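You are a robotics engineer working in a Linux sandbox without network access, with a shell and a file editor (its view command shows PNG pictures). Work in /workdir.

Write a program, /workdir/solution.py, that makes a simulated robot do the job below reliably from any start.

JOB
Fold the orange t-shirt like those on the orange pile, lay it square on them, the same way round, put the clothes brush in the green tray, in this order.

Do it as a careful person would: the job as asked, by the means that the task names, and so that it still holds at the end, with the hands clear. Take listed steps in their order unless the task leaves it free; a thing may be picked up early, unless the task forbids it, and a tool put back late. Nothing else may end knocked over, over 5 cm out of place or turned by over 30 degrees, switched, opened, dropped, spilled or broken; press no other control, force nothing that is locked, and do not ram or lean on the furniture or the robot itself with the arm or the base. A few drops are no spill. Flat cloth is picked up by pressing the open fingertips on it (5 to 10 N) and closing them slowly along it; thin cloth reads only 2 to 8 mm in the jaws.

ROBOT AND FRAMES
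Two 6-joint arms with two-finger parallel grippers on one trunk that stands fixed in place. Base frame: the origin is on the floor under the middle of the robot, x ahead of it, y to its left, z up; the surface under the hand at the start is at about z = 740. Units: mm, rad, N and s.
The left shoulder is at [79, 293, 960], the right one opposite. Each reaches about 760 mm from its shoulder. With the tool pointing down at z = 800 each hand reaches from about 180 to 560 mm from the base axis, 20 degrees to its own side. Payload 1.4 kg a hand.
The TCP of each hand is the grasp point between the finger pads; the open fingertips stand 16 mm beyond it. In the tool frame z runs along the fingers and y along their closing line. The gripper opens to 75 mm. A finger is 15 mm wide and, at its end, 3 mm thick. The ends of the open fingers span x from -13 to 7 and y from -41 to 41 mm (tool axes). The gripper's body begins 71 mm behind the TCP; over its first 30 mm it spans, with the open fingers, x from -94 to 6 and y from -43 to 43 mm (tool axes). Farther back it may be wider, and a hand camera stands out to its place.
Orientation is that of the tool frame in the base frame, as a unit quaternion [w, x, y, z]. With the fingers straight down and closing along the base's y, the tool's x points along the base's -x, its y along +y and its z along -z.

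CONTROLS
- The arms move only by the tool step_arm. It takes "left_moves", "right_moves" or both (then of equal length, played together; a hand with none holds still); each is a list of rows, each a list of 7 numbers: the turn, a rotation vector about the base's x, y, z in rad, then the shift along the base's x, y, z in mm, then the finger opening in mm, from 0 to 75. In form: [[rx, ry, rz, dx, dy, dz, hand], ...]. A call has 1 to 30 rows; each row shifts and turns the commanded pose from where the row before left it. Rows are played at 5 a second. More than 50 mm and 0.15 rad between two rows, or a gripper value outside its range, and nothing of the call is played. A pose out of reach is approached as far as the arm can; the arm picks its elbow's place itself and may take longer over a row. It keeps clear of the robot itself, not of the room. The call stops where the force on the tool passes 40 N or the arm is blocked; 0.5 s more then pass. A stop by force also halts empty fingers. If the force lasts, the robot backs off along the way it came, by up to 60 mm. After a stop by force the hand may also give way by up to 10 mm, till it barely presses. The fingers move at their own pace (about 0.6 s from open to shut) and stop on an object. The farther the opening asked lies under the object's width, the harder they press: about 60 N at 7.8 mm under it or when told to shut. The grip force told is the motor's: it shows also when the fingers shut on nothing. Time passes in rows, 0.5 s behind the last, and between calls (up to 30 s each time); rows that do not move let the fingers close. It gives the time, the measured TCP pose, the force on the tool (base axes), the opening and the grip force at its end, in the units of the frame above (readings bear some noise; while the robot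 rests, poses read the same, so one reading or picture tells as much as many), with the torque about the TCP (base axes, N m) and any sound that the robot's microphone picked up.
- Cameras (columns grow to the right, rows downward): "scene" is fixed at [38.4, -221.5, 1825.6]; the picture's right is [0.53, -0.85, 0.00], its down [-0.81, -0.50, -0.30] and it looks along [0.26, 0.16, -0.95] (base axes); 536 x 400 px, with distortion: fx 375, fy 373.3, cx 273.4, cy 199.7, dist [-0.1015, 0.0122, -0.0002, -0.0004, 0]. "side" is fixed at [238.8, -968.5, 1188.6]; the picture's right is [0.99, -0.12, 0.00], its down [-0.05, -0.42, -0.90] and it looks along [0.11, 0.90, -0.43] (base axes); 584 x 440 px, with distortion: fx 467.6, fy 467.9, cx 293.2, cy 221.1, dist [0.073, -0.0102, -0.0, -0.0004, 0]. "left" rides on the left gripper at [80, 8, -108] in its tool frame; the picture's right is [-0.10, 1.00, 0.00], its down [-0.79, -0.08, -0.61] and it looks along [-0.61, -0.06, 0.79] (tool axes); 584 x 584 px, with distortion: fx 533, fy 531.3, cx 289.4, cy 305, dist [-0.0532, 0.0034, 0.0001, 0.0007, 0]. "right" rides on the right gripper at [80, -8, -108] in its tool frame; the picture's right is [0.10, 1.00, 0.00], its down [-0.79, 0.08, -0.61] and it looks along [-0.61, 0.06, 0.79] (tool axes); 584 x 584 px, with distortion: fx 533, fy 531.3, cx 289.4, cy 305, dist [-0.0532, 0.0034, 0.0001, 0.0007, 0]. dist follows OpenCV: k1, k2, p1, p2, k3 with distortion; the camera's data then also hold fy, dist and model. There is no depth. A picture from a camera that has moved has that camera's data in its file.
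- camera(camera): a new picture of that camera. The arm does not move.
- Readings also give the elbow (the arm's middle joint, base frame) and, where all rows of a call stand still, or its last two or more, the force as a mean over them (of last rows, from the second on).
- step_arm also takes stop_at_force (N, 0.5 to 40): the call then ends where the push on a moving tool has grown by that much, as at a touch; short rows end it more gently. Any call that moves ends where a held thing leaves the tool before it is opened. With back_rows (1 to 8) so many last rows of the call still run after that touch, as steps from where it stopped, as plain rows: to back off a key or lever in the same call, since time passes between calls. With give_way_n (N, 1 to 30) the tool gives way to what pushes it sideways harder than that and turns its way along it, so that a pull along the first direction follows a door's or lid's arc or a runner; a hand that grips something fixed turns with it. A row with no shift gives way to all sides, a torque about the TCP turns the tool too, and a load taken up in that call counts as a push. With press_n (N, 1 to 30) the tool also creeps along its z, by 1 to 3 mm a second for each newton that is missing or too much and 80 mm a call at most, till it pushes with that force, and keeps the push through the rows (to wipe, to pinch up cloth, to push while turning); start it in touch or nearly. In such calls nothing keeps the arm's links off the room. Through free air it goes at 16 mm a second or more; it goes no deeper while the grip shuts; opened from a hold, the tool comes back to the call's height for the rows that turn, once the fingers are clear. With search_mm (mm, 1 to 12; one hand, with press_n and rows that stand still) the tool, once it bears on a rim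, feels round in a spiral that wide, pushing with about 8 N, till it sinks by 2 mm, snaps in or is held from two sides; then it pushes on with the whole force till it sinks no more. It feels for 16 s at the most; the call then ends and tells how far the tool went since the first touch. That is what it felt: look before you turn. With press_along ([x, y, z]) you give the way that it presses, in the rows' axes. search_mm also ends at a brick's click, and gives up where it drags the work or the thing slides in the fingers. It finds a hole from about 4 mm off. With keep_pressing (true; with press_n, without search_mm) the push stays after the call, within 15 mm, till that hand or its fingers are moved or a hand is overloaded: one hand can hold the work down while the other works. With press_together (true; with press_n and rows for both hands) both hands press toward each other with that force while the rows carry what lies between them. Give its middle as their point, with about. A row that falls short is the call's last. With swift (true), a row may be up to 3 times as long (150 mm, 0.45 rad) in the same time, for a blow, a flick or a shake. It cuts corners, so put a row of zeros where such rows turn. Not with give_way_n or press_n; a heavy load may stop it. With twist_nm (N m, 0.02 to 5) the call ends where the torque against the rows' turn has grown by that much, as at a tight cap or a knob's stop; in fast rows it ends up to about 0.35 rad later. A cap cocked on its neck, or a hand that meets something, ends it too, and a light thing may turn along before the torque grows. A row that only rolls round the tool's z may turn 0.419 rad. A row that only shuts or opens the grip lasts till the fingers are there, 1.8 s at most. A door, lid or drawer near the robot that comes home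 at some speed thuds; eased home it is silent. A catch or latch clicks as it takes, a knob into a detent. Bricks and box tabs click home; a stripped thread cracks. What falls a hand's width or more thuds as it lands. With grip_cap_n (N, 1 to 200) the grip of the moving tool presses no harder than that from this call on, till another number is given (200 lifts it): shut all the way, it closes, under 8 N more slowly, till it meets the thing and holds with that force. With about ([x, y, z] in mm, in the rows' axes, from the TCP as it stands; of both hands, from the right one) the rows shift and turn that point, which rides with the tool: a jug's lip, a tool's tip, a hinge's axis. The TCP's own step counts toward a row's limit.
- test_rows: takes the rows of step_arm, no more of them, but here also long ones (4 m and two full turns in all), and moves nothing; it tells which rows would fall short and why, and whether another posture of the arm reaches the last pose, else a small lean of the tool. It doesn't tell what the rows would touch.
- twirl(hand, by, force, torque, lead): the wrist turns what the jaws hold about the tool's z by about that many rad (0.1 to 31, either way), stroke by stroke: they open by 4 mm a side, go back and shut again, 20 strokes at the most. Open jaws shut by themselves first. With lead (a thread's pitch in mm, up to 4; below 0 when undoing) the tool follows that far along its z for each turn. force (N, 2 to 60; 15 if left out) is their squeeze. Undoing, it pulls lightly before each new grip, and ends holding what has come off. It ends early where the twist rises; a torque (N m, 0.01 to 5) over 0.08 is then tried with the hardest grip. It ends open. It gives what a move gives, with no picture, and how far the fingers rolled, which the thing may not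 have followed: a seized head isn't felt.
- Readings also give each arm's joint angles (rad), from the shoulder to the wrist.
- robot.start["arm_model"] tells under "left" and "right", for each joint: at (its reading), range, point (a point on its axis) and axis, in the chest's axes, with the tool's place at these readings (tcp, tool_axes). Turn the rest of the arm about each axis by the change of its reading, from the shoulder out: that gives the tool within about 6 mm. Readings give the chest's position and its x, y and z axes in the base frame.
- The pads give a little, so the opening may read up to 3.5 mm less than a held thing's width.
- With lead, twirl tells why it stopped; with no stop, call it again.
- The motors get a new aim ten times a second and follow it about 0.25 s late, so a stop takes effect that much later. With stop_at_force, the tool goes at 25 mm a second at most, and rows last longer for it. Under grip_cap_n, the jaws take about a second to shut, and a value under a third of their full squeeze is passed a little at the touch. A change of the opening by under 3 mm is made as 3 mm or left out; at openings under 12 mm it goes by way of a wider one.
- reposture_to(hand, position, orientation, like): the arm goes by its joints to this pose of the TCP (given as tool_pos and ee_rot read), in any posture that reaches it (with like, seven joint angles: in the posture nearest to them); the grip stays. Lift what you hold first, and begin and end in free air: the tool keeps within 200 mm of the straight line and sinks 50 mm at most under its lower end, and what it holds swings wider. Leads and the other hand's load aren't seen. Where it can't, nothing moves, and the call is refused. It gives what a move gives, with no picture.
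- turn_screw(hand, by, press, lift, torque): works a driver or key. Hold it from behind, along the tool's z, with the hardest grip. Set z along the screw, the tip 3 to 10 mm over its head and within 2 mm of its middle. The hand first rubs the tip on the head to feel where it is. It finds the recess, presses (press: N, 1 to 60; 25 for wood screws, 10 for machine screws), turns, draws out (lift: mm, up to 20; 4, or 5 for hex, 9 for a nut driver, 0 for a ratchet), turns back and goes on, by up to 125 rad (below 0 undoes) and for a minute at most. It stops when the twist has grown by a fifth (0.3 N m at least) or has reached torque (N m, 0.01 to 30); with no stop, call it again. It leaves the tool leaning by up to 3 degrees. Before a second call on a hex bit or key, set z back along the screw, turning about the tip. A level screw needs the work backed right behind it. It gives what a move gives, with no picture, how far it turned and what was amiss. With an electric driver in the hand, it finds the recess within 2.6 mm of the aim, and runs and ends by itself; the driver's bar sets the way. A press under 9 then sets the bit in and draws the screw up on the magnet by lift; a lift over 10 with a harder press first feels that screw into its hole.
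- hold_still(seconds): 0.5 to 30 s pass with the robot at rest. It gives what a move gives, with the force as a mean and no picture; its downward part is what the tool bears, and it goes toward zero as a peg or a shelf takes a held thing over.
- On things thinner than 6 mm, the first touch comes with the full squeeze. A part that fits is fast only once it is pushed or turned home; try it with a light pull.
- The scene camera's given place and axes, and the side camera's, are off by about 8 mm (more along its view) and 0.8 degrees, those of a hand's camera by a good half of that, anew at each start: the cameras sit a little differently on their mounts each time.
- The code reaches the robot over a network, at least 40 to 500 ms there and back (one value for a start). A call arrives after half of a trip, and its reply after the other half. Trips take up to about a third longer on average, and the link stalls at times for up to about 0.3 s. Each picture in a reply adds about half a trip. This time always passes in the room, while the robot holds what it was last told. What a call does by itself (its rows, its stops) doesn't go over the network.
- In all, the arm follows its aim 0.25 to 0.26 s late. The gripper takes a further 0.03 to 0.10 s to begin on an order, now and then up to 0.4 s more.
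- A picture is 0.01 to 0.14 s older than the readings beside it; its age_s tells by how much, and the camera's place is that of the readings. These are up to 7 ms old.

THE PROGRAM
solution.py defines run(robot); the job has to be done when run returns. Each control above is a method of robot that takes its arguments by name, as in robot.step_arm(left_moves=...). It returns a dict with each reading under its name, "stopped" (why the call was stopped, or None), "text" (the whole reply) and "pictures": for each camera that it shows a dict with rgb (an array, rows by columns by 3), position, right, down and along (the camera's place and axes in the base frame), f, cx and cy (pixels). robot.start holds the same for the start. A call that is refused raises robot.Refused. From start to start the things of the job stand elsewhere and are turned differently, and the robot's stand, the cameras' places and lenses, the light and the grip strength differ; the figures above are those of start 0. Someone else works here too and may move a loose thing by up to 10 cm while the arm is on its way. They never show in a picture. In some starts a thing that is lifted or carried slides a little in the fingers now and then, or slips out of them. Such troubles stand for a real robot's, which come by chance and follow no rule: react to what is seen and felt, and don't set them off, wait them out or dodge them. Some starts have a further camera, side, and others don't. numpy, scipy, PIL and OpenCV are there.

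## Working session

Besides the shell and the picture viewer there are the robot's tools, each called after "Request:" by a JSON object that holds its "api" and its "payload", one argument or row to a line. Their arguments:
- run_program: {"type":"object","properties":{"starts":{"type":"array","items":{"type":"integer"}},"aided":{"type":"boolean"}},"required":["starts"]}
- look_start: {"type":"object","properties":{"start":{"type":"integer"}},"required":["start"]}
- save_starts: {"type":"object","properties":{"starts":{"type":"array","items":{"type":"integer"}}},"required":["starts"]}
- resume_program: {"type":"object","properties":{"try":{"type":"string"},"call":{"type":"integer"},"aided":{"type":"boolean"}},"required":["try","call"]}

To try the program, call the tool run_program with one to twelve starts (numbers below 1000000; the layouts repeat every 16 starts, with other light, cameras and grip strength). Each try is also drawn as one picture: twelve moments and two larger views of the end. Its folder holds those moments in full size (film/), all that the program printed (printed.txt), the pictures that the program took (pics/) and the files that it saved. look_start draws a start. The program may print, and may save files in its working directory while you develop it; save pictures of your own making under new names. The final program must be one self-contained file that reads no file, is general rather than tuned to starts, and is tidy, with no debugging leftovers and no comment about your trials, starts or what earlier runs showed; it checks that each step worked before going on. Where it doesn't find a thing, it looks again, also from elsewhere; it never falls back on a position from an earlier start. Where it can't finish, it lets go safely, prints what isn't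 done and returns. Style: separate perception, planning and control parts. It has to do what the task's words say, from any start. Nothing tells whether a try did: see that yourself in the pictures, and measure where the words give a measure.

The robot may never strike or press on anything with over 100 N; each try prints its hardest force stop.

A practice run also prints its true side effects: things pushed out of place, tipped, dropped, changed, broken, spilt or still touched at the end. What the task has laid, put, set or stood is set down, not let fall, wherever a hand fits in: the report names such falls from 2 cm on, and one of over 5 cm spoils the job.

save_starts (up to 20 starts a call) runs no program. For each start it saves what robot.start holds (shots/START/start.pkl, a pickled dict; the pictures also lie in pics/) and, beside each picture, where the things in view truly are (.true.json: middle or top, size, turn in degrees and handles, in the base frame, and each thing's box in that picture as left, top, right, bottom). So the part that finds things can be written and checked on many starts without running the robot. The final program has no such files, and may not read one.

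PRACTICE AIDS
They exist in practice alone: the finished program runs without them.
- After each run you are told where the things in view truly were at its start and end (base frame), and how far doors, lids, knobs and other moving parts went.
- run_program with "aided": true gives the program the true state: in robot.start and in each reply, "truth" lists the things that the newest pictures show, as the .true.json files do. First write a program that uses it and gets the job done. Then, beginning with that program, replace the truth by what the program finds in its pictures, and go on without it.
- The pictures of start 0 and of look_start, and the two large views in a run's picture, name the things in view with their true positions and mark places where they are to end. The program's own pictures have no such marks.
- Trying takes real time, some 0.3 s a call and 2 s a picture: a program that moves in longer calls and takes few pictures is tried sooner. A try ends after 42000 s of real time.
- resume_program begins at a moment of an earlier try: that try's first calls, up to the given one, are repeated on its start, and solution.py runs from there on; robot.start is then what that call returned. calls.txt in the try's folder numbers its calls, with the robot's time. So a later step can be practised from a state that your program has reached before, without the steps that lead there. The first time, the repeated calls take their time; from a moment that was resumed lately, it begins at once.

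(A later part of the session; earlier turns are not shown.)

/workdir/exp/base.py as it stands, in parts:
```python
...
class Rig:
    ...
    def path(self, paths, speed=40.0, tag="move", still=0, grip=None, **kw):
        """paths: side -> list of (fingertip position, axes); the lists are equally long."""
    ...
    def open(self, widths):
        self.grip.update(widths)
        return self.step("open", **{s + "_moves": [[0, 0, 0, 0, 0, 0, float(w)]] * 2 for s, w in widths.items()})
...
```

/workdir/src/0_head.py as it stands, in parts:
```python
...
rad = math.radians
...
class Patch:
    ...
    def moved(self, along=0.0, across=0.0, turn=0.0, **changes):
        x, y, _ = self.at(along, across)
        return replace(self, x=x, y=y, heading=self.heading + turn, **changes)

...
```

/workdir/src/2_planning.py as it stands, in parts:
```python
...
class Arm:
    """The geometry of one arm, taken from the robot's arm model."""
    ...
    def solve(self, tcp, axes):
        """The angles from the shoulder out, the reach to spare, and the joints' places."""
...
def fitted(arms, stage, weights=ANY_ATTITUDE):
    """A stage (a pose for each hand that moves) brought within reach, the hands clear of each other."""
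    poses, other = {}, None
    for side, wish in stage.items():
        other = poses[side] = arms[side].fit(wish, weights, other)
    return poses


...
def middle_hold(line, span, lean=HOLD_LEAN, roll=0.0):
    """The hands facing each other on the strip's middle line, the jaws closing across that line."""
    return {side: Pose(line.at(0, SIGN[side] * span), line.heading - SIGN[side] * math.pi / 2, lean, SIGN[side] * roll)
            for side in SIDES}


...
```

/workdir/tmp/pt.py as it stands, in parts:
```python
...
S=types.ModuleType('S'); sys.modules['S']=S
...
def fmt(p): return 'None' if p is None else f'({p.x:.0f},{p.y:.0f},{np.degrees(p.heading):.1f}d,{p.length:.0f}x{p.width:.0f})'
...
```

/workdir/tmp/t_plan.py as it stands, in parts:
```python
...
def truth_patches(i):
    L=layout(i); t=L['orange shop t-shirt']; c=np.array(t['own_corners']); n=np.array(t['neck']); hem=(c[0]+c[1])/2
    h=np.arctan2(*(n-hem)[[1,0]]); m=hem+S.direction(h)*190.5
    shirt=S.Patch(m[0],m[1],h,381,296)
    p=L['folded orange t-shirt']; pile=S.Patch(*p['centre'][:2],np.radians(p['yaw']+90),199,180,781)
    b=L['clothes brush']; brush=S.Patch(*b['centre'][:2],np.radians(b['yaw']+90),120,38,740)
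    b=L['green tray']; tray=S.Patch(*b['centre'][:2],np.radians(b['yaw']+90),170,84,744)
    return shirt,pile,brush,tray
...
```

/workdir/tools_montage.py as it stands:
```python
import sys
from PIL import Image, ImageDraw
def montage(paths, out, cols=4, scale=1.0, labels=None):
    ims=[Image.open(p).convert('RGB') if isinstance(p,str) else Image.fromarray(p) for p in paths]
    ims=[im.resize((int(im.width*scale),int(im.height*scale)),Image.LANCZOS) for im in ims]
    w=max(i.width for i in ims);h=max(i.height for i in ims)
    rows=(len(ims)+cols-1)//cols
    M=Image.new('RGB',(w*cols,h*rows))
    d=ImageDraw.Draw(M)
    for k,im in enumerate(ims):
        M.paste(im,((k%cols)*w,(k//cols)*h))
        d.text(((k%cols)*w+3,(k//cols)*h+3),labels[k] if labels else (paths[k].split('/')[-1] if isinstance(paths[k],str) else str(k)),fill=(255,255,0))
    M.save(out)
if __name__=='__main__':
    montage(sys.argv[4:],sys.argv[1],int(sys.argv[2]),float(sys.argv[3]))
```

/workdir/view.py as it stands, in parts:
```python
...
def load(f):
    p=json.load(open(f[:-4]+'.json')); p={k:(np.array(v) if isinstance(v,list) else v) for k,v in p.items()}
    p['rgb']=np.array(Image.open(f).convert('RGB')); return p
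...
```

```bash
cd /workdir && cat src/4_job.py
```

```text
# ---------------------------------------------------------------------------- the job

TWO_LAYERS = 2.3        # least width of a pinch that holds front and back of the shirt
FOUR_LAYERS = 4.0
HOLD_OPENING = 55.0
BRUSH_TOP = TABLE + 28.0
TRAY_FLOOR = TABLE + 4.0
TRAY_RIM = TABLE + 14.0


class Job:
    def __init__(self, robot):
        self.rig = Rig(robot)
        self.arms = self.rig.arms
        self.scene = robot.start["pictures"]["scene"]
        self.middle_shift = np.zeros(3)     # corrections of the scene camera's place,
        self.pile_shift = np.zeros(3)       # as found at the shirt and at the pile
        self.flat = self.pile = None

    # ---- looking

    def views(self, patches, shift):
        """Views of some patches: by the scene camera with the arms out of its way, then by the hands."""
        for park in plan_parks(self.arms, np.array(self.scene["position"]), patches):
            if self.rig.off(park) > 20:
                self.rig.travel(park)
            self.scene = self.rig.picture("scene")
            yield View(self.scene, shift)
        for outward in (-45, -15, 15):
            self.rig.travel({side: rest_pose(self.arms, side, outward).shifted(UP * 100) for side in SIDES})
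            for side in SIDES:
                yield self.rig.hand_view(side)

    def find(self, name, finder, patches, shift):
        for view in self.views(patches, shift):
            found = finder(view)
            if found is not None:
                return found
        raise Trouble(f"the {name} is not to be seen")

    def disturbed(self, patch, colour):
        """Whether something of a colour near a patch has left its place since the last look."""
        return has_moved(View(self.scene), View(self.rig.picture("scene")), around(patch, 130), colour)

    def touch_print(self, side, spot, yaw, shift):
        """Rest the open fingers on a print; gives the touched spot and the scene camera's correction there."""
        pose = self.arms[side].fit(Pose(spot, yaw, rad(5)), (0.3, 0.5, 3.0))
        self.rig.travel({side: pose.shifted(UP * 14)}, {side: OPEN})
        self.rig.press([side], 5)
        close, spot = self.rig.hand_view(side, find_mount=True), self.rig.pose(side).tip
        self.rig.rise([side])
        error = scene_error(View(self.scene, shift), close, spot, CLOTH if spot[2] < TABLE + 20 else spot[2] - 3)
        return spot, shift if error is None else shift + error

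    def find_garment(self, guess, align=square_up):
        def finder(view):
            points = garment_points(view, guess, self.pile)
            return None if points is None else align(points, guess)

        return self.find("shirt", finder, [around(guess, 40), self.pile], self.middle_shift)

    def survey(self):
        """Find the shirt and the pile; a touch tells the pile's height and the scene camera's error."""
        found = [FIRST_LOOK]
        for _ in range(2):
            found = self.find("shirt with its pile", find_garments, found, self.middle_shift)
        flat, pile = found
        pile = find_pile(View(self.scene), replace(pile, z=TABLE + 40)) or pile
        spot, self.pile_shift = self.touch_print("right", find_print(View(self.scene), pile), pile.heading, np.zeros(3))
        self.middle_shift = self.pile_shift
        self.flat = flat.shifted(self.middle_shift)
        self.pile = replace(pile, z=spot[2] - 3).shifted(self.pile_shift)

    def match_hands(self, shirt):
        """Let both hands touch the shirt's print, and bring their readings and the scene camera together."""
        spot = find_print(View(self.scene, self.middle_shift), shirt)
        shifts = {}
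        for side, wish in fold_pinches(shirt, 0.0).items():
            _, shifts[side] = self.touch_print(side, spot, wish.yaw, self.middle_shift)
            self.rig.travel({side: rest_pose(self.arms, side)})
        shift = sum(shifts.values()) / 2
        self.rig.bias = {side: shift - shifts[side] for side in SIDES}
        self.pile_shift = self.pile_shift + self.rig.bias["right"]
        shirt, self.middle_shift = shirt.shifted(shift - self.middle_shift), shift
        return shirt

    # ---- the shirt

    def approach(self, garment, stage_for, openings, align=square_up):
        """Bring the hands over a garment, anew if it is moved meanwhile; gives where it lies."""
        for _ in range(3):
            self.rig.travel(shifted(stage_for(garment), UP * 30), openings)
            if not self.disturbed(garment, Plan.orange):
                break
            garment = self.find_garment(garment, align)
        return garment

    def slide(self, garment, goal, holds_on, openings, bulge=0.0):
        """Slide a garment over the table till it lies near enough at goal."""
        for _ in range(3):
            garment = self.approach(garment, lambda it: plan_slide(self.arms, it, goal, holds_on(it))[0], openings)
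            self.rig.slide(plan_slide(self.arms, garment, goal, holds_on(garment), bulge), 4)
            garment = self.find_garment(goal)
            if abs(wrap(garment.heading - goal.heading)) < rad(12) and np.linalg.norm(garment.centre - goal.centre) < 45:
                return garment
            bulge = 0.0
        raise Trouble("the shirt does not slide into place")

    def take(self, garment, stage_for, opening, force, thickness, align=square_up):
        """Pinch all layers of a garment with both hands; gives where it lay and the pinches' poses."""
        def pinches(it):
            return fitted(self.arms, stage_for(it), LEVEL_JAWS)

        garment = self.approach(garment, pinches, dict.fromkeys(SIDES, opening), align)
        stage = empty = pinches(garment)
        for attempt in range(1, 4):
            self.rig.pinch(empty, force + attempt - 1)
            empty = {side: stage[side] for side in SIDES if self.rig.width(side) < thickness}
            if not empty:
                return garment, {side: pose.shifted(UP * (self.rig.pose(side).tip[2] - pose.tip[2]))
                                 for side, pose in stage.items()}
            self.rig.unload(empty)
            self.rig.grip(dict.fromkeys(empty, opening + 7.0 * attempt))
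        raise Trouble("the fingers get no hold of the shirt")

    def fold_under(self, shirt, fold, align):
        """Fold one side of the shirt under; gives where the shirt then is expected."""
        line, sign = partial(fold_pinches, across=fold.line * self.flat.width), np.sign(fold.line)
        shirt, pinches = self.take(shirt, line, 45, 9, TWO_LAYERS, align)
        lift, lay = plan_side_fold(self.arms, pinches, sign * shirt.across, fold)
        self.rig.unload(SIDES)
        self.rig.move(lift, 30.0, 2)
        self.rig.move(lay, 16.0)
        self.rig.grip(dict.fromkeys(SIDES, 30.0))
        self.rig.rise(SIDES)
        return shirt.moved(across=sign * fold.overrun)

    def fold_sides(self, shirt):
        """Fold the near and the far side under; gives the strip."""
        shirt = self.find_garment(self.fold_under(shirt, SIDE_FOLDS[0], square_up), align_to_side)
        return self.find_garment(self.fold_under(shirt, SIDE_FOLDS[1], align_to_side))

    def lay_on_pile(self, strip):
        """Lift the strip by its middle line and lay it on the pile."""
        self.pile = self.find("pile", partial(find_pile, guess=self.pile), [around(strip, 40), self.pile], self.pile_shift)
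        strip, _ = self.take(strip, lambda it: middle_hold(replace(it, z=CLOTH + 5), HOLD_SPAN), HOLD_OPENING, 10, FOUR_LAYERS)
        self.rig.unload(SIDES)
        lift, carry, lay, leave = plan_half_fold(self.arms, strip, self.pile, HOLD_SPAN - HOLD_SLACK)
        self.rig.move(lift, 25.0)
        self.rig.move(carry, 22.0, 3)
        self.rig.move(lay, 14.0)
        self.rig.grip(dict.fromkeys(SIDES, 30.0))
        self.rig.move(leave, 20.0)

    def stack_shirt(self):
        self.survey()
        shirt = self.slide(self.flat, crosswise_place(self.arms, self.flat), shirt_holds, dict.fromkeys(SIDES, 0.0), 10.0)
        strip = self.fold_sides(self.match_hands(shirt))
        goal = lengthwise_place(self.arms, strip, self.pile, self.flat.corners()[:, 0].min())
        self.lay_on_pile(self.slide(strip, goal, strip_holds, {"left": OPEN, "right": 0.0}))

    # ---- the brush

    def find_brush(self, region, shift):
        return self.find("brush", partial(find_brush, region=replace(WORKSPACE, z=BRUSH_TOP)), [region], shift)

    def take_brush(self, side, brush, place):
        """Take the brush across its middle; gives the pose that sets it down at place, or None."""
        for _ in range(3):
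            pick, drop = plan_transfer(self.arms[side], replace(brush, z=TABLE), place)[1]
            self.rig.travel({side: pick.shifted(UP * 60 - 25 * direction(pick.yaw))}, {side: OPEN})
            seen = find_brush(self.rig.hand_view(side), around(brush, 130))
            if seen is None and self.disturbed(brush, Plan.wooden):
                return None
            brush, before = seen or brush, brush
            if np.linalg.norm(brush.centre - before.centre) < 25:
                break
        pick, drop = plan_transfer(self.arms[side], replace(brush, z=TABLE), place)[1]
        self.rig.move([{side: pick.shifted(UP * 35)}])
        if not self.rig.follow([{side: pick}], 8.0, stop_at_force=18):
            self.rig.grip({side: 0.0}, 4, grip_cap_n=35)
        if 20 < self.rig.width(side) < 55:
            return drop
        self.rig.grip({side: OPEN})
        self.rig.rise([side])
        return None

    def carry_brush(self, side, brush, place):
        """Take the brush, carry it to place and set it down; it is looked for anew after a slip."""
        drop = self.take_brush(side, brush, place)
        if drop is None:
            return
        held = self.rig.width(side)
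        self.rig.follow(plan_route(self.arms, self.rig.stage([side]), {side: drop.shifted(UP * 40)}), 30.0)
        if self.rig.width(side) > held / 2:
            self.rig.follow([{side: drop.shifted(UP * 5)}], 8.0, stop_at_force=18)
            self.rig.press([side], 3)
            self.rig.grip({side: held + 14})
        self.rig.rise([side])

    def stow_brush(self):
        near_edge = self.flat.corners()[:, 0].min()
        relay = Patch(max(near_edge + 70, 330), max(0.0, self.pile.y + 220), 0.0, 120.0, 40.0, TABLE)
        expected = Patch(self.flat.x - 100, self.flat.y + 330, 0.0, 300.0, 250.0)
        for _ in range(8):
            brush = self.find_brush(expected, self.middle_shift)
            if brush.y > relay.y + 60:
                self.carry_brush("left", brush, relay)
                expected = relay
                continue
            tray = self.find("tray", partial(find_tray, region=replace(WORKSPACE, z=TRAY_RIM)),
                             [expected, self.pile.moved(across=-170)], self.pile_shift)
            if tray.holds(brush.corners(), 6).all():
                return
            self.carry_brush("right", brush, replace(tray, z=TRAY_FLOOR))
            expected = tray
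        raise Trouble("the brush does not get into the tray")

    def let_go(self):
        with contextlib.suppress(Trouble, self.rig.robot.Refused):
            self.rig.grip(dict.fromkeys(SIDES, OPEN))
            self.rig.travel({side: rest_pose(self.arms, side) for side in SIDES})


def run(robot):
    job = Job(robot)
    steps = {"folding the shirt onto the pile": job.stack_shirt, "putting the brush in the tray": job.stow_brush}
    try:
        for name in list(steps):
            steps[name]()
            del steps[name]
    except (Trouble, robot.Refused) as trouble:
        print(f"Not done: {'; '.join(steps)} ({trouble}).")
        job.let_go()
```

```bash
cd /workdir && cat exp/dbg.py exp/v2.py mk2.py an.py v3.py view.py tmp/ed.py tmp/t_plan.py tmp/reg.py; ls; ls runs 2>/dev/null | tail -3
```

```text
import os, time, pickle
_run = run
class Spy:
    """Logs calls; hides the truth from the program."""
    def __init__(self, robot):
        self.robot, self.Refused = robot, robot.Refused
        self.start = dict(robot.start)
        self.truth = {t["name"] + ("" if "size" not in t or t.get("centre", [0, 0, 999])[2] > 760 or "folded" not in t["name"] else " low"): t for t in self.start.get("truth", [])}
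        self.log = open("log.txt", "a"); self.n = 0; self.cpu = time.process_time()
    def say(self, *a):
        self.log.write(" ".join(map(str, a)) + "\n"); self.log.flush()
    def where(self):
        import sys
        f = sys._getframe(2); out = []
        while f and f.f_code.co_name != "run":
            out.append(f.f_code.co_name); f = f.f_back
        return "<".join(n for n in out if n not in ("play", "follow", "move", "picture", "views", "find", "wrapped"))[:44]
    def step_arm(self, **kw):
        cpu = time.process_time() - self.cpu
        r = self.robot.step_arm(**kw); self.n += 1
        self.cpu = time.process_time()
        out = f"[{self.n}] {self.where()} t={r['clock']} cpu={cpu:.1f}" + (f" STOP={r['stopped'][:90]}" if r["stopped"] else "")
        for s in SIDES:
            if s + "_moves" in kw:
                w, x, y, z = r[s + "_ee_rot"]; R = Rotation.from_quat([x, y, z, w]).as_matrix()
                e = np.degrees(Rotation.from_matrix(R @ FINGERS_DOWN).as_euler("ZXY"))
                out += f" | {s[0]}{len(kw[s + '_moves'])} {np.round(np.array(r[s + '_tool_pos']) + 16 * R[:, 2]).astype(int)} {np.round([e[0], -e[2], e[1]]).astype(int)} F={np.round(r[s + '_wrist_force']).astype(int)} w={r[s + '_width']}"
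        notes = [l for l in r["text"].split("\n") if l.strip() and not l.startswith(("clock", "left_", "right_", "chest", "left joints", "right joints", "stopped in", "truth"))]
        self.say(out + ("\n      NOTE " + " / ".join(notes)[:300] if notes else ""))
        return r
    def camera(self, camera):
        r = self.robot.camera(camera=camera); self.n += 1
        self.say(f"[{self.n}] camera {camera} {self.where()}")
        for t in r.get("truth", []):
            if t["name"] == "orange shop t-shirt" and camera == "scene":
                self.say({k: v for k, v in t.items() if k != "box"})
            if t["name"] == "clothes brush":
                self.say("   brush", t["centre"], t["yaw"], t["tilt"])
        return r

def _fmt(p):
    if isinstance(p, Patch): return f"({p.x:.0f},{p.y:.0f},{p.z:.0f} {math.degrees(p.heading):.1f}d {p.length:.0f}x{p.width:.0f})"
    if isinstance(p, (tuple, list)): return " ".join(map(_fmt, p))
    if isinstance(p, np.ndarray): return str(np.round(p, 1))
    return str(p) if p is None or isinstance(p, (bool, float)) else ""

def _watch(spy, name):
    f = getattr(Job, name)
    def wrapped(self, *a, **k):
        out = f(self, *a, **k)
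        spy.say("   >", name, a[0] if a and isinstance(a[0], str) else "", _fmt(out))
        return out
    setattr(Job, name, wrapped)

def run(robot):
    spy = Spy(robot)
    sid = IDS.get(tuple(int(round(x * 10)) for x in robot.start["pictures"]["scene"]["position"]), -1) if "pictures" in robot.start and "scene" in robot.start["pictures"] else -1
    for name in ("find", "touch_print", "disturbed"):
        _watch(spy, name)
    lay = Job.lay_on_pile
    def inspect(self, strip):
        move = self.rig.move
        def hang(stages, speed=40.0, *a, **k):
            if speed == 14.0:
                spy.camera("scene")
                if "side" in robot.start["pictures"]: spy.camera("side")
            move(stages, speed, *a, **k)
        self.rig.move = hang
        lay(self, strip)
        self.rig.move = move
        p = self.pile
        self.rig.travel({"left": rest_pose(self.arms, "left"), "right": self.arms["right"].fit(Pose(p.at(-85, -8, 215), p.heading, rad(-15)))}, {"right": OPEN})
        spy.camera("right")
    Job.lay_on_pile = inspect
    if "vary" in globals():
        vary(sid, spy)
    try:
        (globals().get("main") or _run)(spy)
    except Exception:
        import traceback
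        print(traceback.format_exc()[-900:])
    if any(k == "side" for k in robot.start.get("pictures", {})):
        spy.camera("side")
def vary(sid, spy):
    global SIDE_FOLDS, HOLD_OPENING
    box = sid in (3, 6, 9, 11, 13, 15, 0)
    HOLD_OPENING = 68.0 if sid in (3, 4, 9, 10, 13, 14) else 55.0
    SIDE_FOLDS = (SIDE_FOLDS[0], replace(SIDE_FOLDS[1], roundness=0.45 if box else 1.0))
    spy.say("VARIANT", box, HOLD_OPENING)
    pinch = Rig.pinch
    def midlook(self, stage, force):
        if force >= 10 and len(stage) == 2 and abs(stage["right"].tip - stage["left"].tip).max() < 130:
            self.move([shifted(stage, UP * 5)])
            for side in stage:
                spy.camera(side)
                spy.say("   POSE", side, self.pose(side).tip.round(1).tolist(), self.pose(side).attitude.round(4).tolist(), self.bias[side].round(1).tolist(), self.mount[side].round(1).tolist())
        pinch(self, stage, force)
    Rig.pinch = midlook
    find = Job.find
    def shifts(self, name, finder, patches, shift):
        spy.say("   SHIFT", np.round(shift, 1).tolist())
        return find(self, name, finder, patches, shift)
    Job.find = shifts
import sys,glob,pickle
src='\n\n'.join(open(f).read() for f in sorted(glob.glob('src/*.py')))
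if sys.argv[1:]:
    ids={tuple(int(round(x*10)) for x in pickle.load(open(d+'/start.pkl','rb'))['pictures']['scene']['position']):int(d[6:]) for d in glob.glob('shots/*')}
    src+="\n\nIDS="+repr(ids)+"\n"+'\n'.join(open(f).read() for f in sys.argv[1:])
compile(src,'solution.py','exec')
open('solution.py','w').write(src)
"""an.py RUN: per start: calibration, errors of what was found (found - true), pinches, the end in the pile's frame"""
import sys,re,ast,numpy as np
from view import dirs
sys.path.insert(0,'tmp'); from lay import layout
def I(a): return ','.join(f'{x:.0f}' for x in np.ravel(a))
for d in dirs(sys.argv[1]):
    n=int(d.split('start')[-1])
    if sys.argv[2:] and str(n) not in sys.argv[2].split(','): continue
    pl=layout(n%16)['folded orange t-shirt']; pc=np.array(pl['centre'][:2]); th=np.radians(pl['yaw']+90); F=np.array([[np.cos(th),np.sin(th)],[-np.sin(th),np.cos(th)]])
    out=[f'== {n}']; t=None; lines=open(d+'/log.txt').read().split('\n')
    for i,l in enumerate(lines):
        if l.startswith('{'): t=ast.literal_eval(l)
        m=re.match(r'   > touch_print (\w)\w+ (.*)',l)
        if m: v=re.findall(r'-?[\d.]+',m[2]); out.append(f'cal{m[1]} z{float(v[2]):.0f} {I(list(map(float,v[3:5])))}')
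        m=re.match(r'   > find (shirt|pile) \((.*?)\)',l)
        if m:
            x,y,z,h,a,b=map(float,re.findall(r'-?[\d.]+',m[2]))
            if m[1]=='pile': out.append(f'| pile e={I(F@([x,y]-pc))} {h-np.degrees(th):.0f}d {a:.0f}x{b:.0f} z{z:.0f}')
            elif t:
                u=np.array([np.cos(np.radians(h)),np.sin(np.radians(h))]); G=np.array([u,[-u[1],u[0]]]); c=(np.array(t['own_corners']+[t['neck']])[:,:2]-[x,y])@G.T
                out.append(f'\n   {h:.0f}d {a:.0f}x{b:.0f} hem {I(c[:2])} cuff {I(c[2:4])} neck {I(c[4])} z{t["top_z"]:.0f} o{t["lies_open"]}')
            else: out.append(f'| {h:.0f}d {a:.0f}x{b:.0f}')
        if re.match(r'\[\d+\] pinch',l) and not re.match(r'\[\d+\] pinch',lines[i+1]) and not lines[i+1].startswith('      NOTE'):
            out.append('P '+'/'.join(re.findall(r'w=([\d.]+)',l))+' z'+'/'.join(z for z in re.findall(r'\| [lr]\d+ \[ *-?\d+ +-?\d+ +(\d+)\]',l)))
        if re.match(r'\[\d+\] camera scene hang',l) and lines[i+1].startswith('{'):
            h=ast.literal_eval(lines[i+1]); tips=np.array([list(map(float,x.split())) for x in re.findall(r'\| [lr]\d+ \[([-\d ]+)\]',next(x for x in lines[i::-1] if ' t=' in x))])
            m=tips.mean(0); c=np.array(h['own_corners']+[h['neck']])-m; out.append(f'\n   hang at {I(F@(m[:2]-pc))} d={I(F@(tips[0]-tips[1])[:2])} hem {I(c[:2,:2]@F.T)} z{I(c[:2,2])} cuff {I(c[2:4,:2]@F[1])} neck {I(F@c[4,:2])} z{c[4,2]:.0f}')
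        if 'STOP' in l: out.append('STOP('+re.search(r'\] (\w+)',l)[1]+')')
        if 'NOTE' in l: out.append('NOTE('+l[11:50]+')')
        if 'disturbed  True' in l: out.append('MOVED')
    if t:
        out.append(f'\n   END c {I(F@(np.array(t["centre"][:2])-pc))} neck {I(F@(np.array(t["neck"][:2])-pc))} hem {I((np.array(t["own_corners"])[:2,:2]-pc)@F.T)} zh {I(np.array(t["own_corners"])[:,2])} top {t["top_z"]:.0f} o{t["lies_open"]}'+(f' corners {" ".join(I(x) for x in (np.array(t["corners"])[:,:2]-pc)@F.T)}' if 'corners' in t else ''))
    print(' '.join(out))
"""v3.py RUN [ONLY]: one row per start: every find_garment picture top-down, then the pile at the end (scene, side)"""
import sys,glob,re,os,ast,numpy as np,cv2
from view import load,proj,top,dirs,pictures
from tools_montage import montage
sys.path.insert(0,'tmp'); from lay import layout
S=int(os.environ.get('S',200)); N=int(os.environ.get('N',4)); K=int(os.environ.get('K',1))
def crop(f,c,half,size):
    p=load(f); uv=proj(p,np.array(c,float)); d=(np.array(c)-p['position'])@p['along']; r=half*p['f']/d
    M=np.array([[size/2/r,0,size/2-uv[0]*size/2/r],[0,size/2/r,size/2-uv[1]*size/2/r]])
    return cv2.warpAffine(p['rgb'],M,(size,size),flags=cv2.INTER_CUBIC)
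ims=[];lab=[]; black=np.zeros((S,S,3),np.uint8)
for d in dirs(sys.argv[1]):
    n=int(d.split('start')[-1])
    if sys.argv[2:] and str(n) not in sys.argv[2].split(','): continue
    L=layout(n%16); pl=L['folded orange t-shirt']; pc=np.array(pl['centre']); sc=np.array(L['orange shop t-shirt']['centre'])
    P=pictures(d)
    ks=[(k,f) for k,c,w,f in P if c=='scene' and 'find_garment' in w]
    ks=ks[-N:] if os.environ.get('LAST') else ks[:N]
    for k,f in ks:
        ims.append(top(f,(sc[0]+280,sc[0]-260),(sc[1]+260,sc[1]-280),540/S)[:S,:S]); lab.append(f'{n} {k}')
    for _ in range(N-len(ks)): ims.append(black); lab.append('')
    for cam in ('right','side'):
        k=[f for k,c,w,f in P if c==cam and (w=='' or w.startswith('inspect'))]
        if not k: ims.append(black); lab.append(''); continue
        f=k[-1]
        ims.append(crop(f,pc+[0,0,15],150,S) if cam=='side' else top(f,(pc[0]+160,pc[0]-160),(pc[1]+160,pc[1]-160),320/S,z=795)[:S,:S]); lab.append(f'{n}')
montage(ims,'tmp/a.png',(N+2)*K,1,lab)
"""view.py RUN [idx=-1] [cols] : top-down rectified scene pictures of every start of a run"""
import sys,glob,json,numpy as np,cv2
from PIL import Image
from tools_montage import montage
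def load(f):
    p=json.load(open(f[:-4]+'.json')); p={k:(np.array(v) if isinstance(v,list) else v) for k,v in p.items()}
    p['rgb']=np.array(Image.open(f).convert('RGB')); return p
def proj(p,P):
    d=P-p['position']; x=d@p['right']/(d@p['along']); y=d@p['down']/(d@p['along'])
    k1,k2,p1,p2,k3=p['dist']; r2=x*x+y*y; s=1+k1*r2+k2*r2*r2+k3*r2**3
    return np.stack([p['f']*(x*s+2*p1*x*y+p2*(r2+2*x*x))+p['cx'],p['fy']*(y*s+p1*(r2+2*y*y)+2*p2*x*y)+p['cy']],-1)
def top(f,xr=(720,200),yr=(300,-480),step=2.0,z=745):
    p=load(f)
    X,Y=np.meshgrid(np.arange(xr[0],xr[1],-step),np.arange(yr[0],yr[1],-step),indexing='ij')
    uv=proj(p,np.stack([X,Y,X*0+z],-1)).astype(np.float32)
    im=cv2.remap(p['rgb'],uv[...,0],uv[...,1],cv2.INTER_CUBIC)
    for x in range(0,1000,100):
        for y in range(-700,700,100):
            r,c=int((xr[0]-x)/step),int((yr[0]-y)/step)
            if 0<=r<im.shape[0] and 0<=c<im.shape[1]: cv2.circle(im,(c,r),2 if (y==0 and x==500) else 1,(0,0,255),-1)
    return im
def dirs(run): return sorted(glob.glob(f'runs/{int(run):03d}_*'),key=lambda d:int(''.join(c for c in d.split('start')[-1].split('_')[0] if c.isdigit())))
if __name__=='__main__':
    idx=[int(i) for i in (sys.argv[2] if len(sys.argv)>2 else '-1').split(',')]
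    ims=[];lab=[]
    for d in dirs(sys.argv[1]):
        fs=sorted(glob.glob(d+'/pics/*scene.png'))
        for i in idx:
            if -len(fs)<=i<len(fs): ims.append(top(fs[i]));lab.append(d[9:]+' '+fs[i].split('/')[-1][:3])
    montage(ims,'tmp/a.png',int(sys.argv[3]) if len(sys.argv)>3 else 4,1,lab)
def pictures(d):
    """(call, camera, where, file) for every picture that the program took"""
    import re
    calls=re.findall(r'^\[(\d+)\] camera (\w+) (.*)$',open(d+'/log.txt').read(),re.M)
    fs=[f for f in sorted(glob.glob(d+'/pics/*.png')) if '/000_' not in f]
    return [(int(k),c,w,f) for (k,c,w),f in zip(calls,fs[len(fs)-len(calls):] if len(fs)>len(calls) else fs)]
def sub(p,*pairs):
    p='/workdir/'+p
    s=open(p).read()
    for a,b in zip(pairs[::2],pairs[1::2]):
        assert s.count(a)==1,(p,a,s.count(a))
        s=s.replace(a,b)
    open(p,'w').write(s)
from pt import *
sys.path.insert(0,'exp')
import base
np.set_printoptions(suppress=True,precision=0,linewidth=200)
def truth_patches(i):
    L=layout(i); t=L['orange shop t-shirt']; c=np.array(t['own_corners']); n=np.array(t['neck']); hem=(c[0]+c[1])/2
    h=np.arctan2(*(n-hem)[[1,0]]); m=hem+S.direction(h)*190.5
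    shirt=S.Patch(m[0],m[1],h,381,296)
    p=L['folded orange t-shirt']; pile=S.Patch(*p['centre'][:2],np.radians(p['yaw']+90),199,180,781)
    b=L['clothes brush']; brush=S.Patch(*b['centre'][:2],np.radians(b['yaw']+90),120,38,740)
    b=L['green tray']; tray=S.Patch(*b['centre'][:2],np.radians(b['yaw']+90),170,84,744)
    return shirt,pile,brush,tray
def worst(arms,stages):
    m=1e9
    for st in S.in_steps(stages,40):
        o=None
        for s,p in st.items():
            m=min(m,arms[s].margins(p,o).min()); o=p
    return round(m)
def att(st): return ' '.join(str(np.degrees(p.attitude).round().astype(int)) for p in st.values())
if __name__=='__main__':
  for i in map(int,sys.argv[1:]):
    st=pickle.load(open(f'shots/{i}/start.pkl','rb'))
    arms={s:S.Arm(st['arm_model'][s],np.array(st['chest position'])) for s in S.SIDES}
    shirt,pile,brush,tray=truth_patches(i)
    t0=time.time()
    cw=S.crosswise_place(arms,shirt)
    sl=S.plan_slide(arms,shirt,cw,S.shirt_holds(shirt),10)
    print(i,fmt(shirt),'cw',fmt(cw),'slide',worst(arms,sl),att(sl[0]),att(sl[-1]))
    cur=cw
    for k,sg in enumerate((-1,1)):
        pin=S.fitted(arms,S.fold_pinches(cur,S.SIDE_FOLDS[k].line*shirt.width),S.LEVEL_JAWS)
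        lift,lay=S.plan_side_fold(arms,pin,sg*cur.across,S.SIDE_FOLDS[k])
        print('   fold',att(pin),'top',att(lift[-1]),'end',att(lay[-1]),worst(arms,lift+lay))
        cur=cur.moved(across=sg*S.SIDE_FOLDS[k].overrun)
    strip=S.replace(cur,width=150)
    lw=S.lengthwise_place(arms,strip,pile,shirt.x-shirt.length/2)
    sl=S.plan_slide(arms,strip,lw,S.strip_holds(strip))
    hold=S.fitted(arms,S.middle_hold(lw,S.HOLD_SPAN),S.LEVEL_JAWS)
    print('   lw',fmt(lw),worst(arms,sl),att(sl[0]),att(sl[-1]),'hold',att(hold))
    lift,carry,lay,leave=S.plan_half_fold(arms,lw,pile,S.HOLD_SPAN-3)
    print('   half',[worst(arms,x) for x in (lift,carry,lay,leave)],'beyond',round(pile.local((lay[0]['left'].tip+lay[0]['right'].tip)/2)[0]),att(lift[-1]),att(lay[0]),att(lay[-1]),'cpu',round(time.time()-t0,1))
import sys,re,ast,numpy as np
sys.path.insert(0,'.');sys.path.insert(0,'tmp')
from view import dirs
from lay import layout
rows=[]
for run in sys.argv[1:]:
  for d in dirs(run):
    n=int(d.split('start')[-1]); txt=open(d+'/log.txt').read()
    pl=layout(n%16)['folded orange t-shirt']; pc=np.array(pl['centre'][:2]); th=np.radians(pl['yaw']+90); F=np.array([[np.cos(th),np.sin(th)],[-np.sin(th),np.cos(th)]])
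    cal=[np.array(list(map(float,re.findall(r'-?[\d.]+',m))))[3:5] for m in re.findall(r'> touch_print \w+ (.*)',txt)]
    p=re.findall(r'> find pile \((-?\d+),(-?\d+)',txt)
    t=[ast.literal_eval(l) for l in txt.split('\n') if l.startswith('{')][-1]
    if not p or t['top_z']>830 or t['top_z']<800 or np.linalg.norm(np.array(t['centre'][:2])-pc)>40: continue
    e=F@(np.array(p[-1],float)-pc); br=F@((cal[1]-cal[2])/2)
    c=F@(np.array(t['centre'][:2])-pc); k=(np.array(t['corners'])[:,:2]-pc)@F.T
    rows.append([n,*(e-br),*br,*c,k[k[:,0]<0,1].mean(),(F@(np.array(t['neck'][:2])-pc))[1],np.hypot(pc[0]-60,pc[1]-300)])
R=np.array(rows); np.set_printoptions(suppress=True,precision=0,linewidth=200)
print('n ecal(2) bias_r(2) centre(2) foldmid neck reach'); print(R)
np.set_printoptions(precision=2)
for name,y in (('centre',R[:,6]),('fold',R[:,7]),('neck',R[:,8])):
    A=np.c_[np.ones(len(R)),R[:,2],R[:,4]]; k=np.linalg.lstsq(A,y,rcond=None)[0]; print(name,k,'sd',y.std().round(1),(y-A@k).std().round(1))
A=np.c_[np.ones(len(R)),R[:,1],R[:,3]]; y=R[:,5]; k=np.linalg.lstsq(A,y,rcond=None)[0]; print('along',k,y.std().round(1),(y-A@k).std().round(1))
an.py
exp
mk.py
mk2.py
pics
runs
shots
solution.py
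src
start0
tmp
tools_montage.py
tr.py
v2.py
v3.py
view.py
018_start3
018_start4
018_start6
```

```bash
cd /workdir && python3 an.py 17 | grep -v "o1.0" | cut -c1-330; S=170 N=2 K=2 LAST=1 python3 v3.py 17
```

```text
== 0 calr z775 3,0 
   -94d 384x297 hem -193,153,-194,4 cuff 105,88,112,229 neck 184,0 z760 o0.71 STOP(pinch) P 2.8/3.2 z740/740 
   -94d 382x148 hem -194,21,-180,-5 cuff 128,52,116,-51 neck 184,0 z765 o0.49 
   -27d 379x156 hem -193,34,-181,-12 cuff 133,52,111,-51 neck 183,-5 z764 o0.5 | pile e=-9,-2 0d 181x167 z772 P 6.9/6.9 z747/740 
   hang at 140,0 d=-5,98 hem -8,17,-8,-58 z-180,-178 cuff 14,-34 neck 13,-7 z-170 
   END c -5,-11 neck 87,-12 hem 85,17,81,-77 zh 791,789,794,790 top 811 o0.28 corners 76,81 -91,73 -103,-69 69,-115
== 3 calr z777 17,12 
   -98d 387x301 hem -189,156,-193,8 cuff 96,94,107,236 neck 188,14 z766 o0.7 P 2.7/4.0 z736/749 
   -100d 387x138 hem -182,5,-170,4 cuff 131,49,112,-59 neck 186,17 z780 o0.46 
   -20d 382x140 hem -173,-9,-158,-10 cuff 135,36,102,-68 neck 186,-2 z777 o0.45 | pile e=0,2 2d 187x166 z774 P 2.7/3.8 z745/752 P 5.5/5.2 z744/752 
   hang at 150,6 d=11,101 hem -16,48,-17,-49 z-134,-158 cuff 26,-45 neck 24,-9 z-156 
   END c -15,-4 neck 88,-9 hem 51,39,37,-91 zh 782,786,782,797 top 835 o0.27 corners 73,86 -101,70 -104,-41 63,-105
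== 4 calr z775 -8,-14 
   -96d 385x295 hem -197,147,-198,17 cuff 93,110,105,229 neck 181,-0 z762 o0.68 P 3.9/3.9 z746/740 
   -97d 380x138 hem -197,2,-182,-6 cuff 112,-16,116,-53 neck 180,10 z765 o0.47 
   -15d 379x145 hem -195,13,-183,-3 cuff 115,-14,116,-49 neck 183,10 z764 o0.49 | pile e=-6,-12 0d 185x166 z772 P 6.2/6.6 z752/745 STOP(hang) NOTE(left hand out of reach, approached as f) NOTE(stops so far: 1) NOTE(left hand out of reach, approached as f) NOTE(left hand out of reach, approached as f) NOTE(left hand out of reach,
   END c 111,347 neck 275,295 hem -80,426,-75,407 zh 742,742,753,754 top 764 o0.49 corners -58,481 -100,348 233,211 294,366
== 6 calr z774 -15,-13 
   -93d 386x300 hem -195,156,-190,-5 cuff 105,83,113,233 neck 180,1 z765 o0.71 P 5.7/2.4 z738/738 
   -94d 389x144 hem -198,22,-186,-7 cuff 111,56,107,-52 neck 182,4 z765 o0.46 
   -24d 384x149 hem -191,32,-176,-12 cuff 117,51,109,-52 neck 186,1 z766 o0.47 | pile e=-5,1 1d 185x169 z771 P 6.6/4.3 z743/737 
   hang at 135,3 d=4,108 hem 21,40,-9,-39 z-174,-166 cuff 9,-42 neck 33,14 z-154 STOP(carry_brush) 
   END c -3,4 neck 87,16 hem 89,60,83,-36 zh 786,788,786,797 top 825 o0.27 corners -92,75 -97,-63 74,-96 73,98
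== 8 calr z776 -2,5 
   -97d 386x300 hem -193,151,-195,4 cuff 92,76,114,229 neck 187,3 z760 o0.72 P 4.1/3.6 z741/741 
   -98d 386x152 hem -192,37,-185,-6 cuff 108,44,110,-54 neck 185,3 z768 o0.49 
   -26d 384x151 hem -191,27,-183,-8 cuff 112,41,111,-56 neck 187,2 z762 o0.49 | pile e=-3,-11 0d 188x172 z773 P 6.5/6.1 z746/750 
   hang at 147,-10 d=3,86 hem -5,15,14,-28 z-195,-177 cuff 7,-52 neck 32,-19 z-166 
   END c 2,-16 neck 90,-26 hem 103,19,93,-47 zh 790,792,788,805 top 816 o0.26 corners -74,63 -96,-67 64,-113 99,62
== 9 calr z776 -2,-8 
   -92d 380x297 hem -191,153,-190,13 cuff 109,97,114,231 neck 186,4 z767 o0.67 P 4.8/3.4 z740/743 
   -94d 384x143 hem -197,17,-169,-3 cuff 134,34,113,-56 neck 184,15 z768 o0.47 
   -22d 383x148 hem -194,21,-170,-6 cuff 136,32,114,-56 neck 187,8 z764 o0.49 | pile e=-3,-5 0d 187x165 z772 P 7.2/6.8 z744/745 
   hang at 147,-5 d=4,100 hem -20,-5,6,-20 z-169,-147 cuff 19,-52 neck 13,7 z-148 
   END c -11,-7 neck 82,7 hem 86,-5,68,-25 zh 793,795,790,806 top 816 o0.26 corners 75,81 -92,70 -97,-73 74,-96
== 10 calr z775 3,9 
   -96d 379x296 hem -190,151,-184,-2 cuff 103,75,119,230 neck 187,0 z766 o0.69 STOP(pinch) P 3.0/3.5 z741/740 
   -96d 381x144 hem -193,31,-174,-21 cuff 125,41,118,-41 neck 185,11 z769 o0.48 
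   -24d 381x148 hem -194,27,-175,-27 cuff 127,34,117,-47 neck 185,3 z767 o0.49 | pile e=-5,-11 0d 187x170 z772 STOP(pinch) P 6.5/6.2 z746/751 
   hang at 137,-9 d=2,82 hem 1,18,4,-41 z-180,-171 cuff 8,-31 neck 25,10 z-157 
   END c -11,-17 neck 80,-11 hem 86,19,75,-75 zh 789,789,787,797 top 819 o0.26 corners -91,59 -99,-74 62,-122 85,64
== 11 calr z775 -8,7 
   -96d 385x297 hem -200,150,-198,15 cuff 104,89,107,231 neck 180,12 z760 o0.7 P 4.1/4.8 z741/742 
   -98d 386x144 hem -201,13,-172,-6 cuff 143,35,108,-56 neck 179,12 z770 o0.48 
   -23d 385x148 hem -197,18,-172,-6 cuff 150,38,111,-53 neck 185,13 z765 o0.5 | pile e=-5,-10 -1d 183x169 z772 P 4.8/6.7 z748/744 
   hang at 144,-12 d=3,91 hem -21,-17,8,-31 z-194,-158 cuff -9,-63 neck 16,-16 z-173 
   END c 1,-21 neck 97,-26 hem 106,-24,73,-46 zh 787,796,796,804 top 815 o0.27 corners -64,68 -104,-60 64,-123 102,47
== 12 calr z774 9,-12 
   -92d 384x297 hem -197,153,-175,20 cuff 101,74,108,231 neck 180,3 z766 o0.7 STOP(pinch) P 2.9/3.6 z742/741 
   -92d 383x142 hem -200,20,-165,2 cuff 135,49,96,-44 neck 181,12 z765 o0.48 
   -25d 384x147 hem -195,25,-169,3 cuff 143,48,100,-41 neck 187,11 z762 o0.5 | pile e=-8,-13 2d 185x164 z771 P 7.0/4.2 z747/745 
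   hang at 139,-8 d=-7,77 hem 33,44,7,-42 z-200,-172 cuff 9,-44 neck 36,-0 z-171 
   END c -11,-7 neck 81,-7 hem 93,61,66,-54 zh 788,787,787,794 top 815 o0.28 corners -98,69 -113,-63 58,-113 86,81
== 13 calr z775 4,-10 
   -94d 375x298 hem -189,148,-188,16 cuff 115,63,115,229 neck 182,6 z764 o0.69 STOP(pinch) P 3.2/3.2 z741/742 
   -95d 388x144 hem -201,13,-163,-9 cuff 150,26,109,-49 neck 179,23 z769 o0.48 
   -24d 383x154 hem -197,38,-171,-14 cuff 157,18,102,-47 neck 184,12 z769 o0.5 | pile e=-11,-13 0d 186x165 z772 P 6.5/5.3 z744/733 
   hang at 137,-12 d=-3,91 hem 1,24,10,-37 z-181,-145 cuff -30,-51 neck 29,-18 z-153 
   END c -17,-23 neck 77,-19 hem 89,29,59,-51 zh 788,798,799,806 top 816 o0.29 corners -97,65 -108,-97 49,-123 79,63
== 14 calr z776 5,-9 
   -94d 382x297 hem -198,153,-193,-3 cuff 96,63,110,227 neck 179,3 z762 o0.7 P 2.9/3.2 z741/743 
   -94d 386x146 hem -202,16,-178,-18 cuff 134,43,111,-45 neck 179,9 z764 o0.48 
   -25d 385x148 hem -199,23,-176,-13 cuff 141,47,115,-43 neck 185,13 z764 o0.49 | pile e=-10,-9 -0d 182x171 z773 P 8.2/8.3 z745/743 
   hang at 139,-8 d=-2,90 hem -7,13,13,-14 z-188,-152 cuff 5,-63 neck 34,-16 z-160 
   END c -8,-15 neck 86,-18 hem 102,8,65,-22 zh 794,798,791,800 top 814 o0.27 corners -86,66 -105,-79 59,-115 99,48
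== 15 calr z776 7,-7 
   -100d 380x297 hem -192,151,-192,6 cuff 99,89,116,228 neck 186,2 z763 o0.71 P 2.9/3.4 z741/741 
   -100d 384x142 hem -194,19,-183,-4 cuff 125,61,112,-56 neck 185,8 z763 o0.48 
   -26d 384x149 hem -193,22,-182,-7 cuff 128,59,112,-58 neck 185,4 z762 o0.49 | pile e=-5,-16 1d 186x168 z773 P 6.1/6.7 z748/751 
   hang at 137,-13 d=0,77 hem 33,24,24,-14 z-204,-174 cuff 21,-41 neck 39,-13 z-162 
   END c 3,-21 neck 89,-37 hem 115,14,85,-34 zh 788,796,789,798 top 821 o0.25 corners -72,58 -98,-69 66,-112 110,43
```

View /workdir/tmp/a.png

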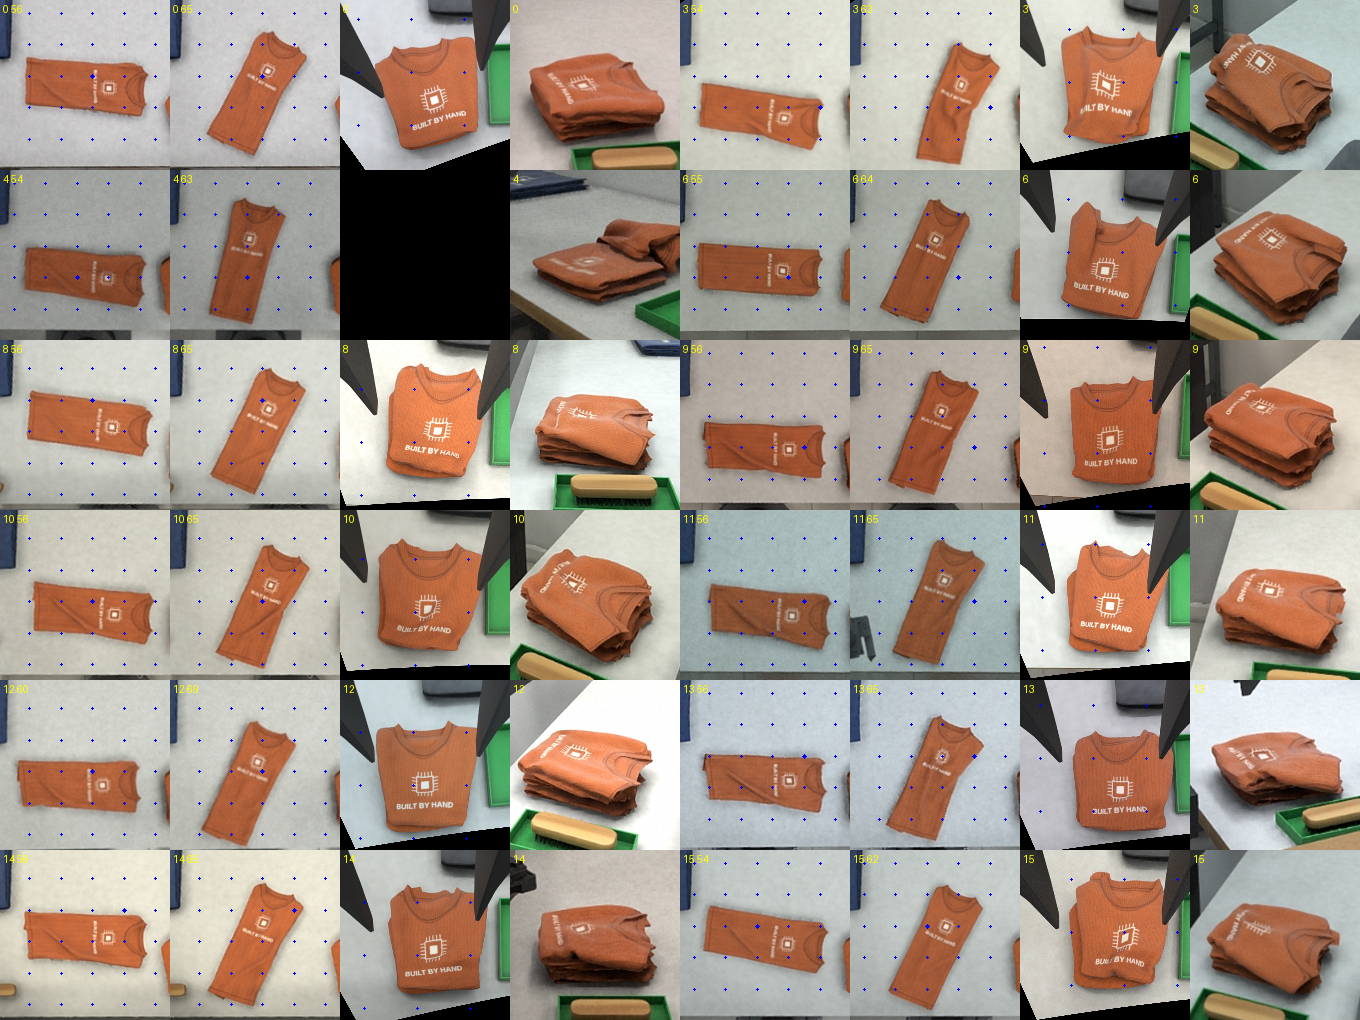

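```bash
cd /workdir && cat tmp/pt.py | head -20; cd tmp; cat > reach.py <<'E'
import sys; sys.path.insert(0,'/workdir/tmp'); sys.path.insert(0,'/workdir')
import os; os.chdir('/workdir')
from t_plan import *
for i in (4,15,6,10,12,0,9,2):
    st=pickle.load(open(f'shots/{i}/start.pkl','rb'))
    arms={s:S.Arm(st['arm_model'][s],np.array(st['chest position'])) for s in S.SIDES}
    shirt,pile,brush,tray=truth_patches(i)
    out=f'{i} {fmt(pile)}'
    for beyond in (60,30,0,-20):
        line=pile.moved(along=pile.length/2+beyond,z=pile.z+205-0.6*max(beyond,0))
        stg=S.fitted(arms,S.middle_hold(line,48,S.rad(56),S.rad(35)),S.STEADY_LEAN)
        p=stg['left']; a,sp,_=arms['left'].solve(p.tcp,p.axes)
        out+=f' | b{beyond} spare {sp:.0f} {np.degrees(p.attitude).round()}'
    print(out)
E
python3 reach.py; cd ..; grep -n "lay_on_pile\|hang" runs/017_start4/log.txt | cut -c1-330 | tail -8
```

```text
import sys,glob,pickle,numpy as np,time
sys.path.insert(0,'.');sys.path.insert(0,'tmp')
from lay import layout
from view import load,dirs
import types
S=types.ModuleType('S'); sys.modules['S']=S
exec(compile('\n'.join(open(f).read() for f in sorted(glob.glob('src/*.py'))),'src','exec'),S.__dict__)
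def fmt(p): return 'None' if p is None else f'({p.x:.0f},{p.y:.0f},{np.degrees(p.heading):.1f}d,{p.length:.0f}x{p.width:.0f})'
def num(d): return int(''.join(c for c in d.split('start')[-1].split('_')[0] if c.isdigit()))
4 (478,-362,5.0d,199x180) | b60 spare -32 [-84.  65.  89.] | b30 spare -14 [-87.  65.  91.] | b0 spare 4 [-90.  64.  93.] | b-20 spare 12 [-89.  61.  82.]
15 (395,-363,1.0d,199x180) | b60 spare 11 [-93.  61.  87.] | b30 spare 12 [-90.  60.  65.] | b0 spare 12 [-90.  59.  55.] | b-20 spare 12 [-89.  59.  49.]
6 (495,-268,-8.0d,199x180) | b60 spare -11 [-92.  54.  89.] | b30 spare 12 [-95.  54.  83.] | b0 spare 12 [-96.  56.  64.] | b-20 spare 12 [-97.  57.  55.]
10 (433,-318,-4.0d,199x180) | b60 spare 7 [-94.  57.  89.] | b30 spare 12 [-93.  58.  66.] | b0 spare 12 [-93.  58.  54.] | b-20 spare 12 [-94.  57.  47.]
12 (438,-321,1.0d,199x180) | b60 spare 12 [-90.  59.  79.] | b30 spare 12 [-89.  59.  61.] | b0 spare 12 [-89.  58.  52.] | b-20 spare 12 [-89.  58.  45.]
0 (377,-326,14.0d,199x180) | b60 spare 21 [-76.  56.  35.] | b30 spare 27 [-76.  56.  35.] | b0 spare 31 [-76.  56.  35.] | b-20 spare 37 [-76.  56.  35.]
9 (454,-214,3.0d,199x180) | b60 spare 12 [-87.  56.  37.] | b30 spare 24 [-87.  56.  35.] | b0 spare 39 [-87.  56.  35.] | b-20 spare 53 [-87.  56.  35.]
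2 (399,-264,6.0d,199x180) | b60 spare 28 [-84.  56.  35.] | b30 spare 41 [-84.  56.  35.] | b0 spare 51 [-84.  56.  35.] | b-20 spare 62 [-84.  56.  35.]
126:[72] hang<unload<lay_on_pile<inspect<stack_shirt t=184.1 cpu=0.0 | l2 [557  32 760] [-99  45   1] F=[ 9 -3 -1] w=6.2 | r2 [536 -47 756] [76 35  0] F=[-1  0 -3] w=6.6
127:[73] hang<lay_on_pile<inspect<stack_shirt t=187.8 cpu=0.9 | l10 [553  36 987] [-101   55   17] F=[-4 -1 -1] w=6.2 | r10 [536 -46 988] [75 55  0] F=[-4  1 -3] w=6.6
128:[74] hang<lay_on_pile<inspect<stack_shirt t=193.7 cpu=0.0 STOP=stopped in row 23 (left hand): the arm was blocked; the commanded pose is now the measured | l25 [ 554 -322 1016] [  43 -163   85] F=[-3  3  0] w=5.5 | r25 [ 559 -400  988] [ 79  49 -27] F=[-1  0 -1] w=6.2
132:[76] hang<travel<let_go t=199.1 cpu=0.1 | l30 [ 474 -134 1003] [ 64 -93  41] F=[ 4 -1 -1] w=74.9 | r30 [ 473 -380  980] [ 53  36 -20] F=[ 4 -2  2] w=74.9
134:[77] hang<travel<let_go t=200.1 cpu=0.0 | l30 [ 470 -128 1000] [ 63 -92  39] F=[ 7  0 -2] w=74.9 | r30 [ 472 -379  981] [ 52  35 -19] F=[ 2 -1 -1] w=74.9
136:[78] hang<travel<let_go t=201.6 cpu=0.0 | l30 [ 468 -124  999] [ 63 -92  36] F=[ 8  0 -3] w=74.9 | r30 [ 468 -379  980] [ 51  35 -19] F=[ 3 -1  1] w=74.9
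138:[79] hang<travel<let_go t=202.6 cpu=0.0 | l30 [ 467 -123  997] [ 63 -92  37] F=[ 7  0 -2] w=74.9 | r30 [ 466 -378  980] [ 51  35 -19] F=[ 4 -3  1] w=74.9
140:[80] hang<travel<let_go t=203.6 cpu=0.0 | l30 [ 467 -123  997] [ 63 -92  37] F=[ 5  0 -1] w=74.9 | r30 [ 463 -377  979] [ 50  34 -19] F=[ 3 -1  2] w=74.9
```

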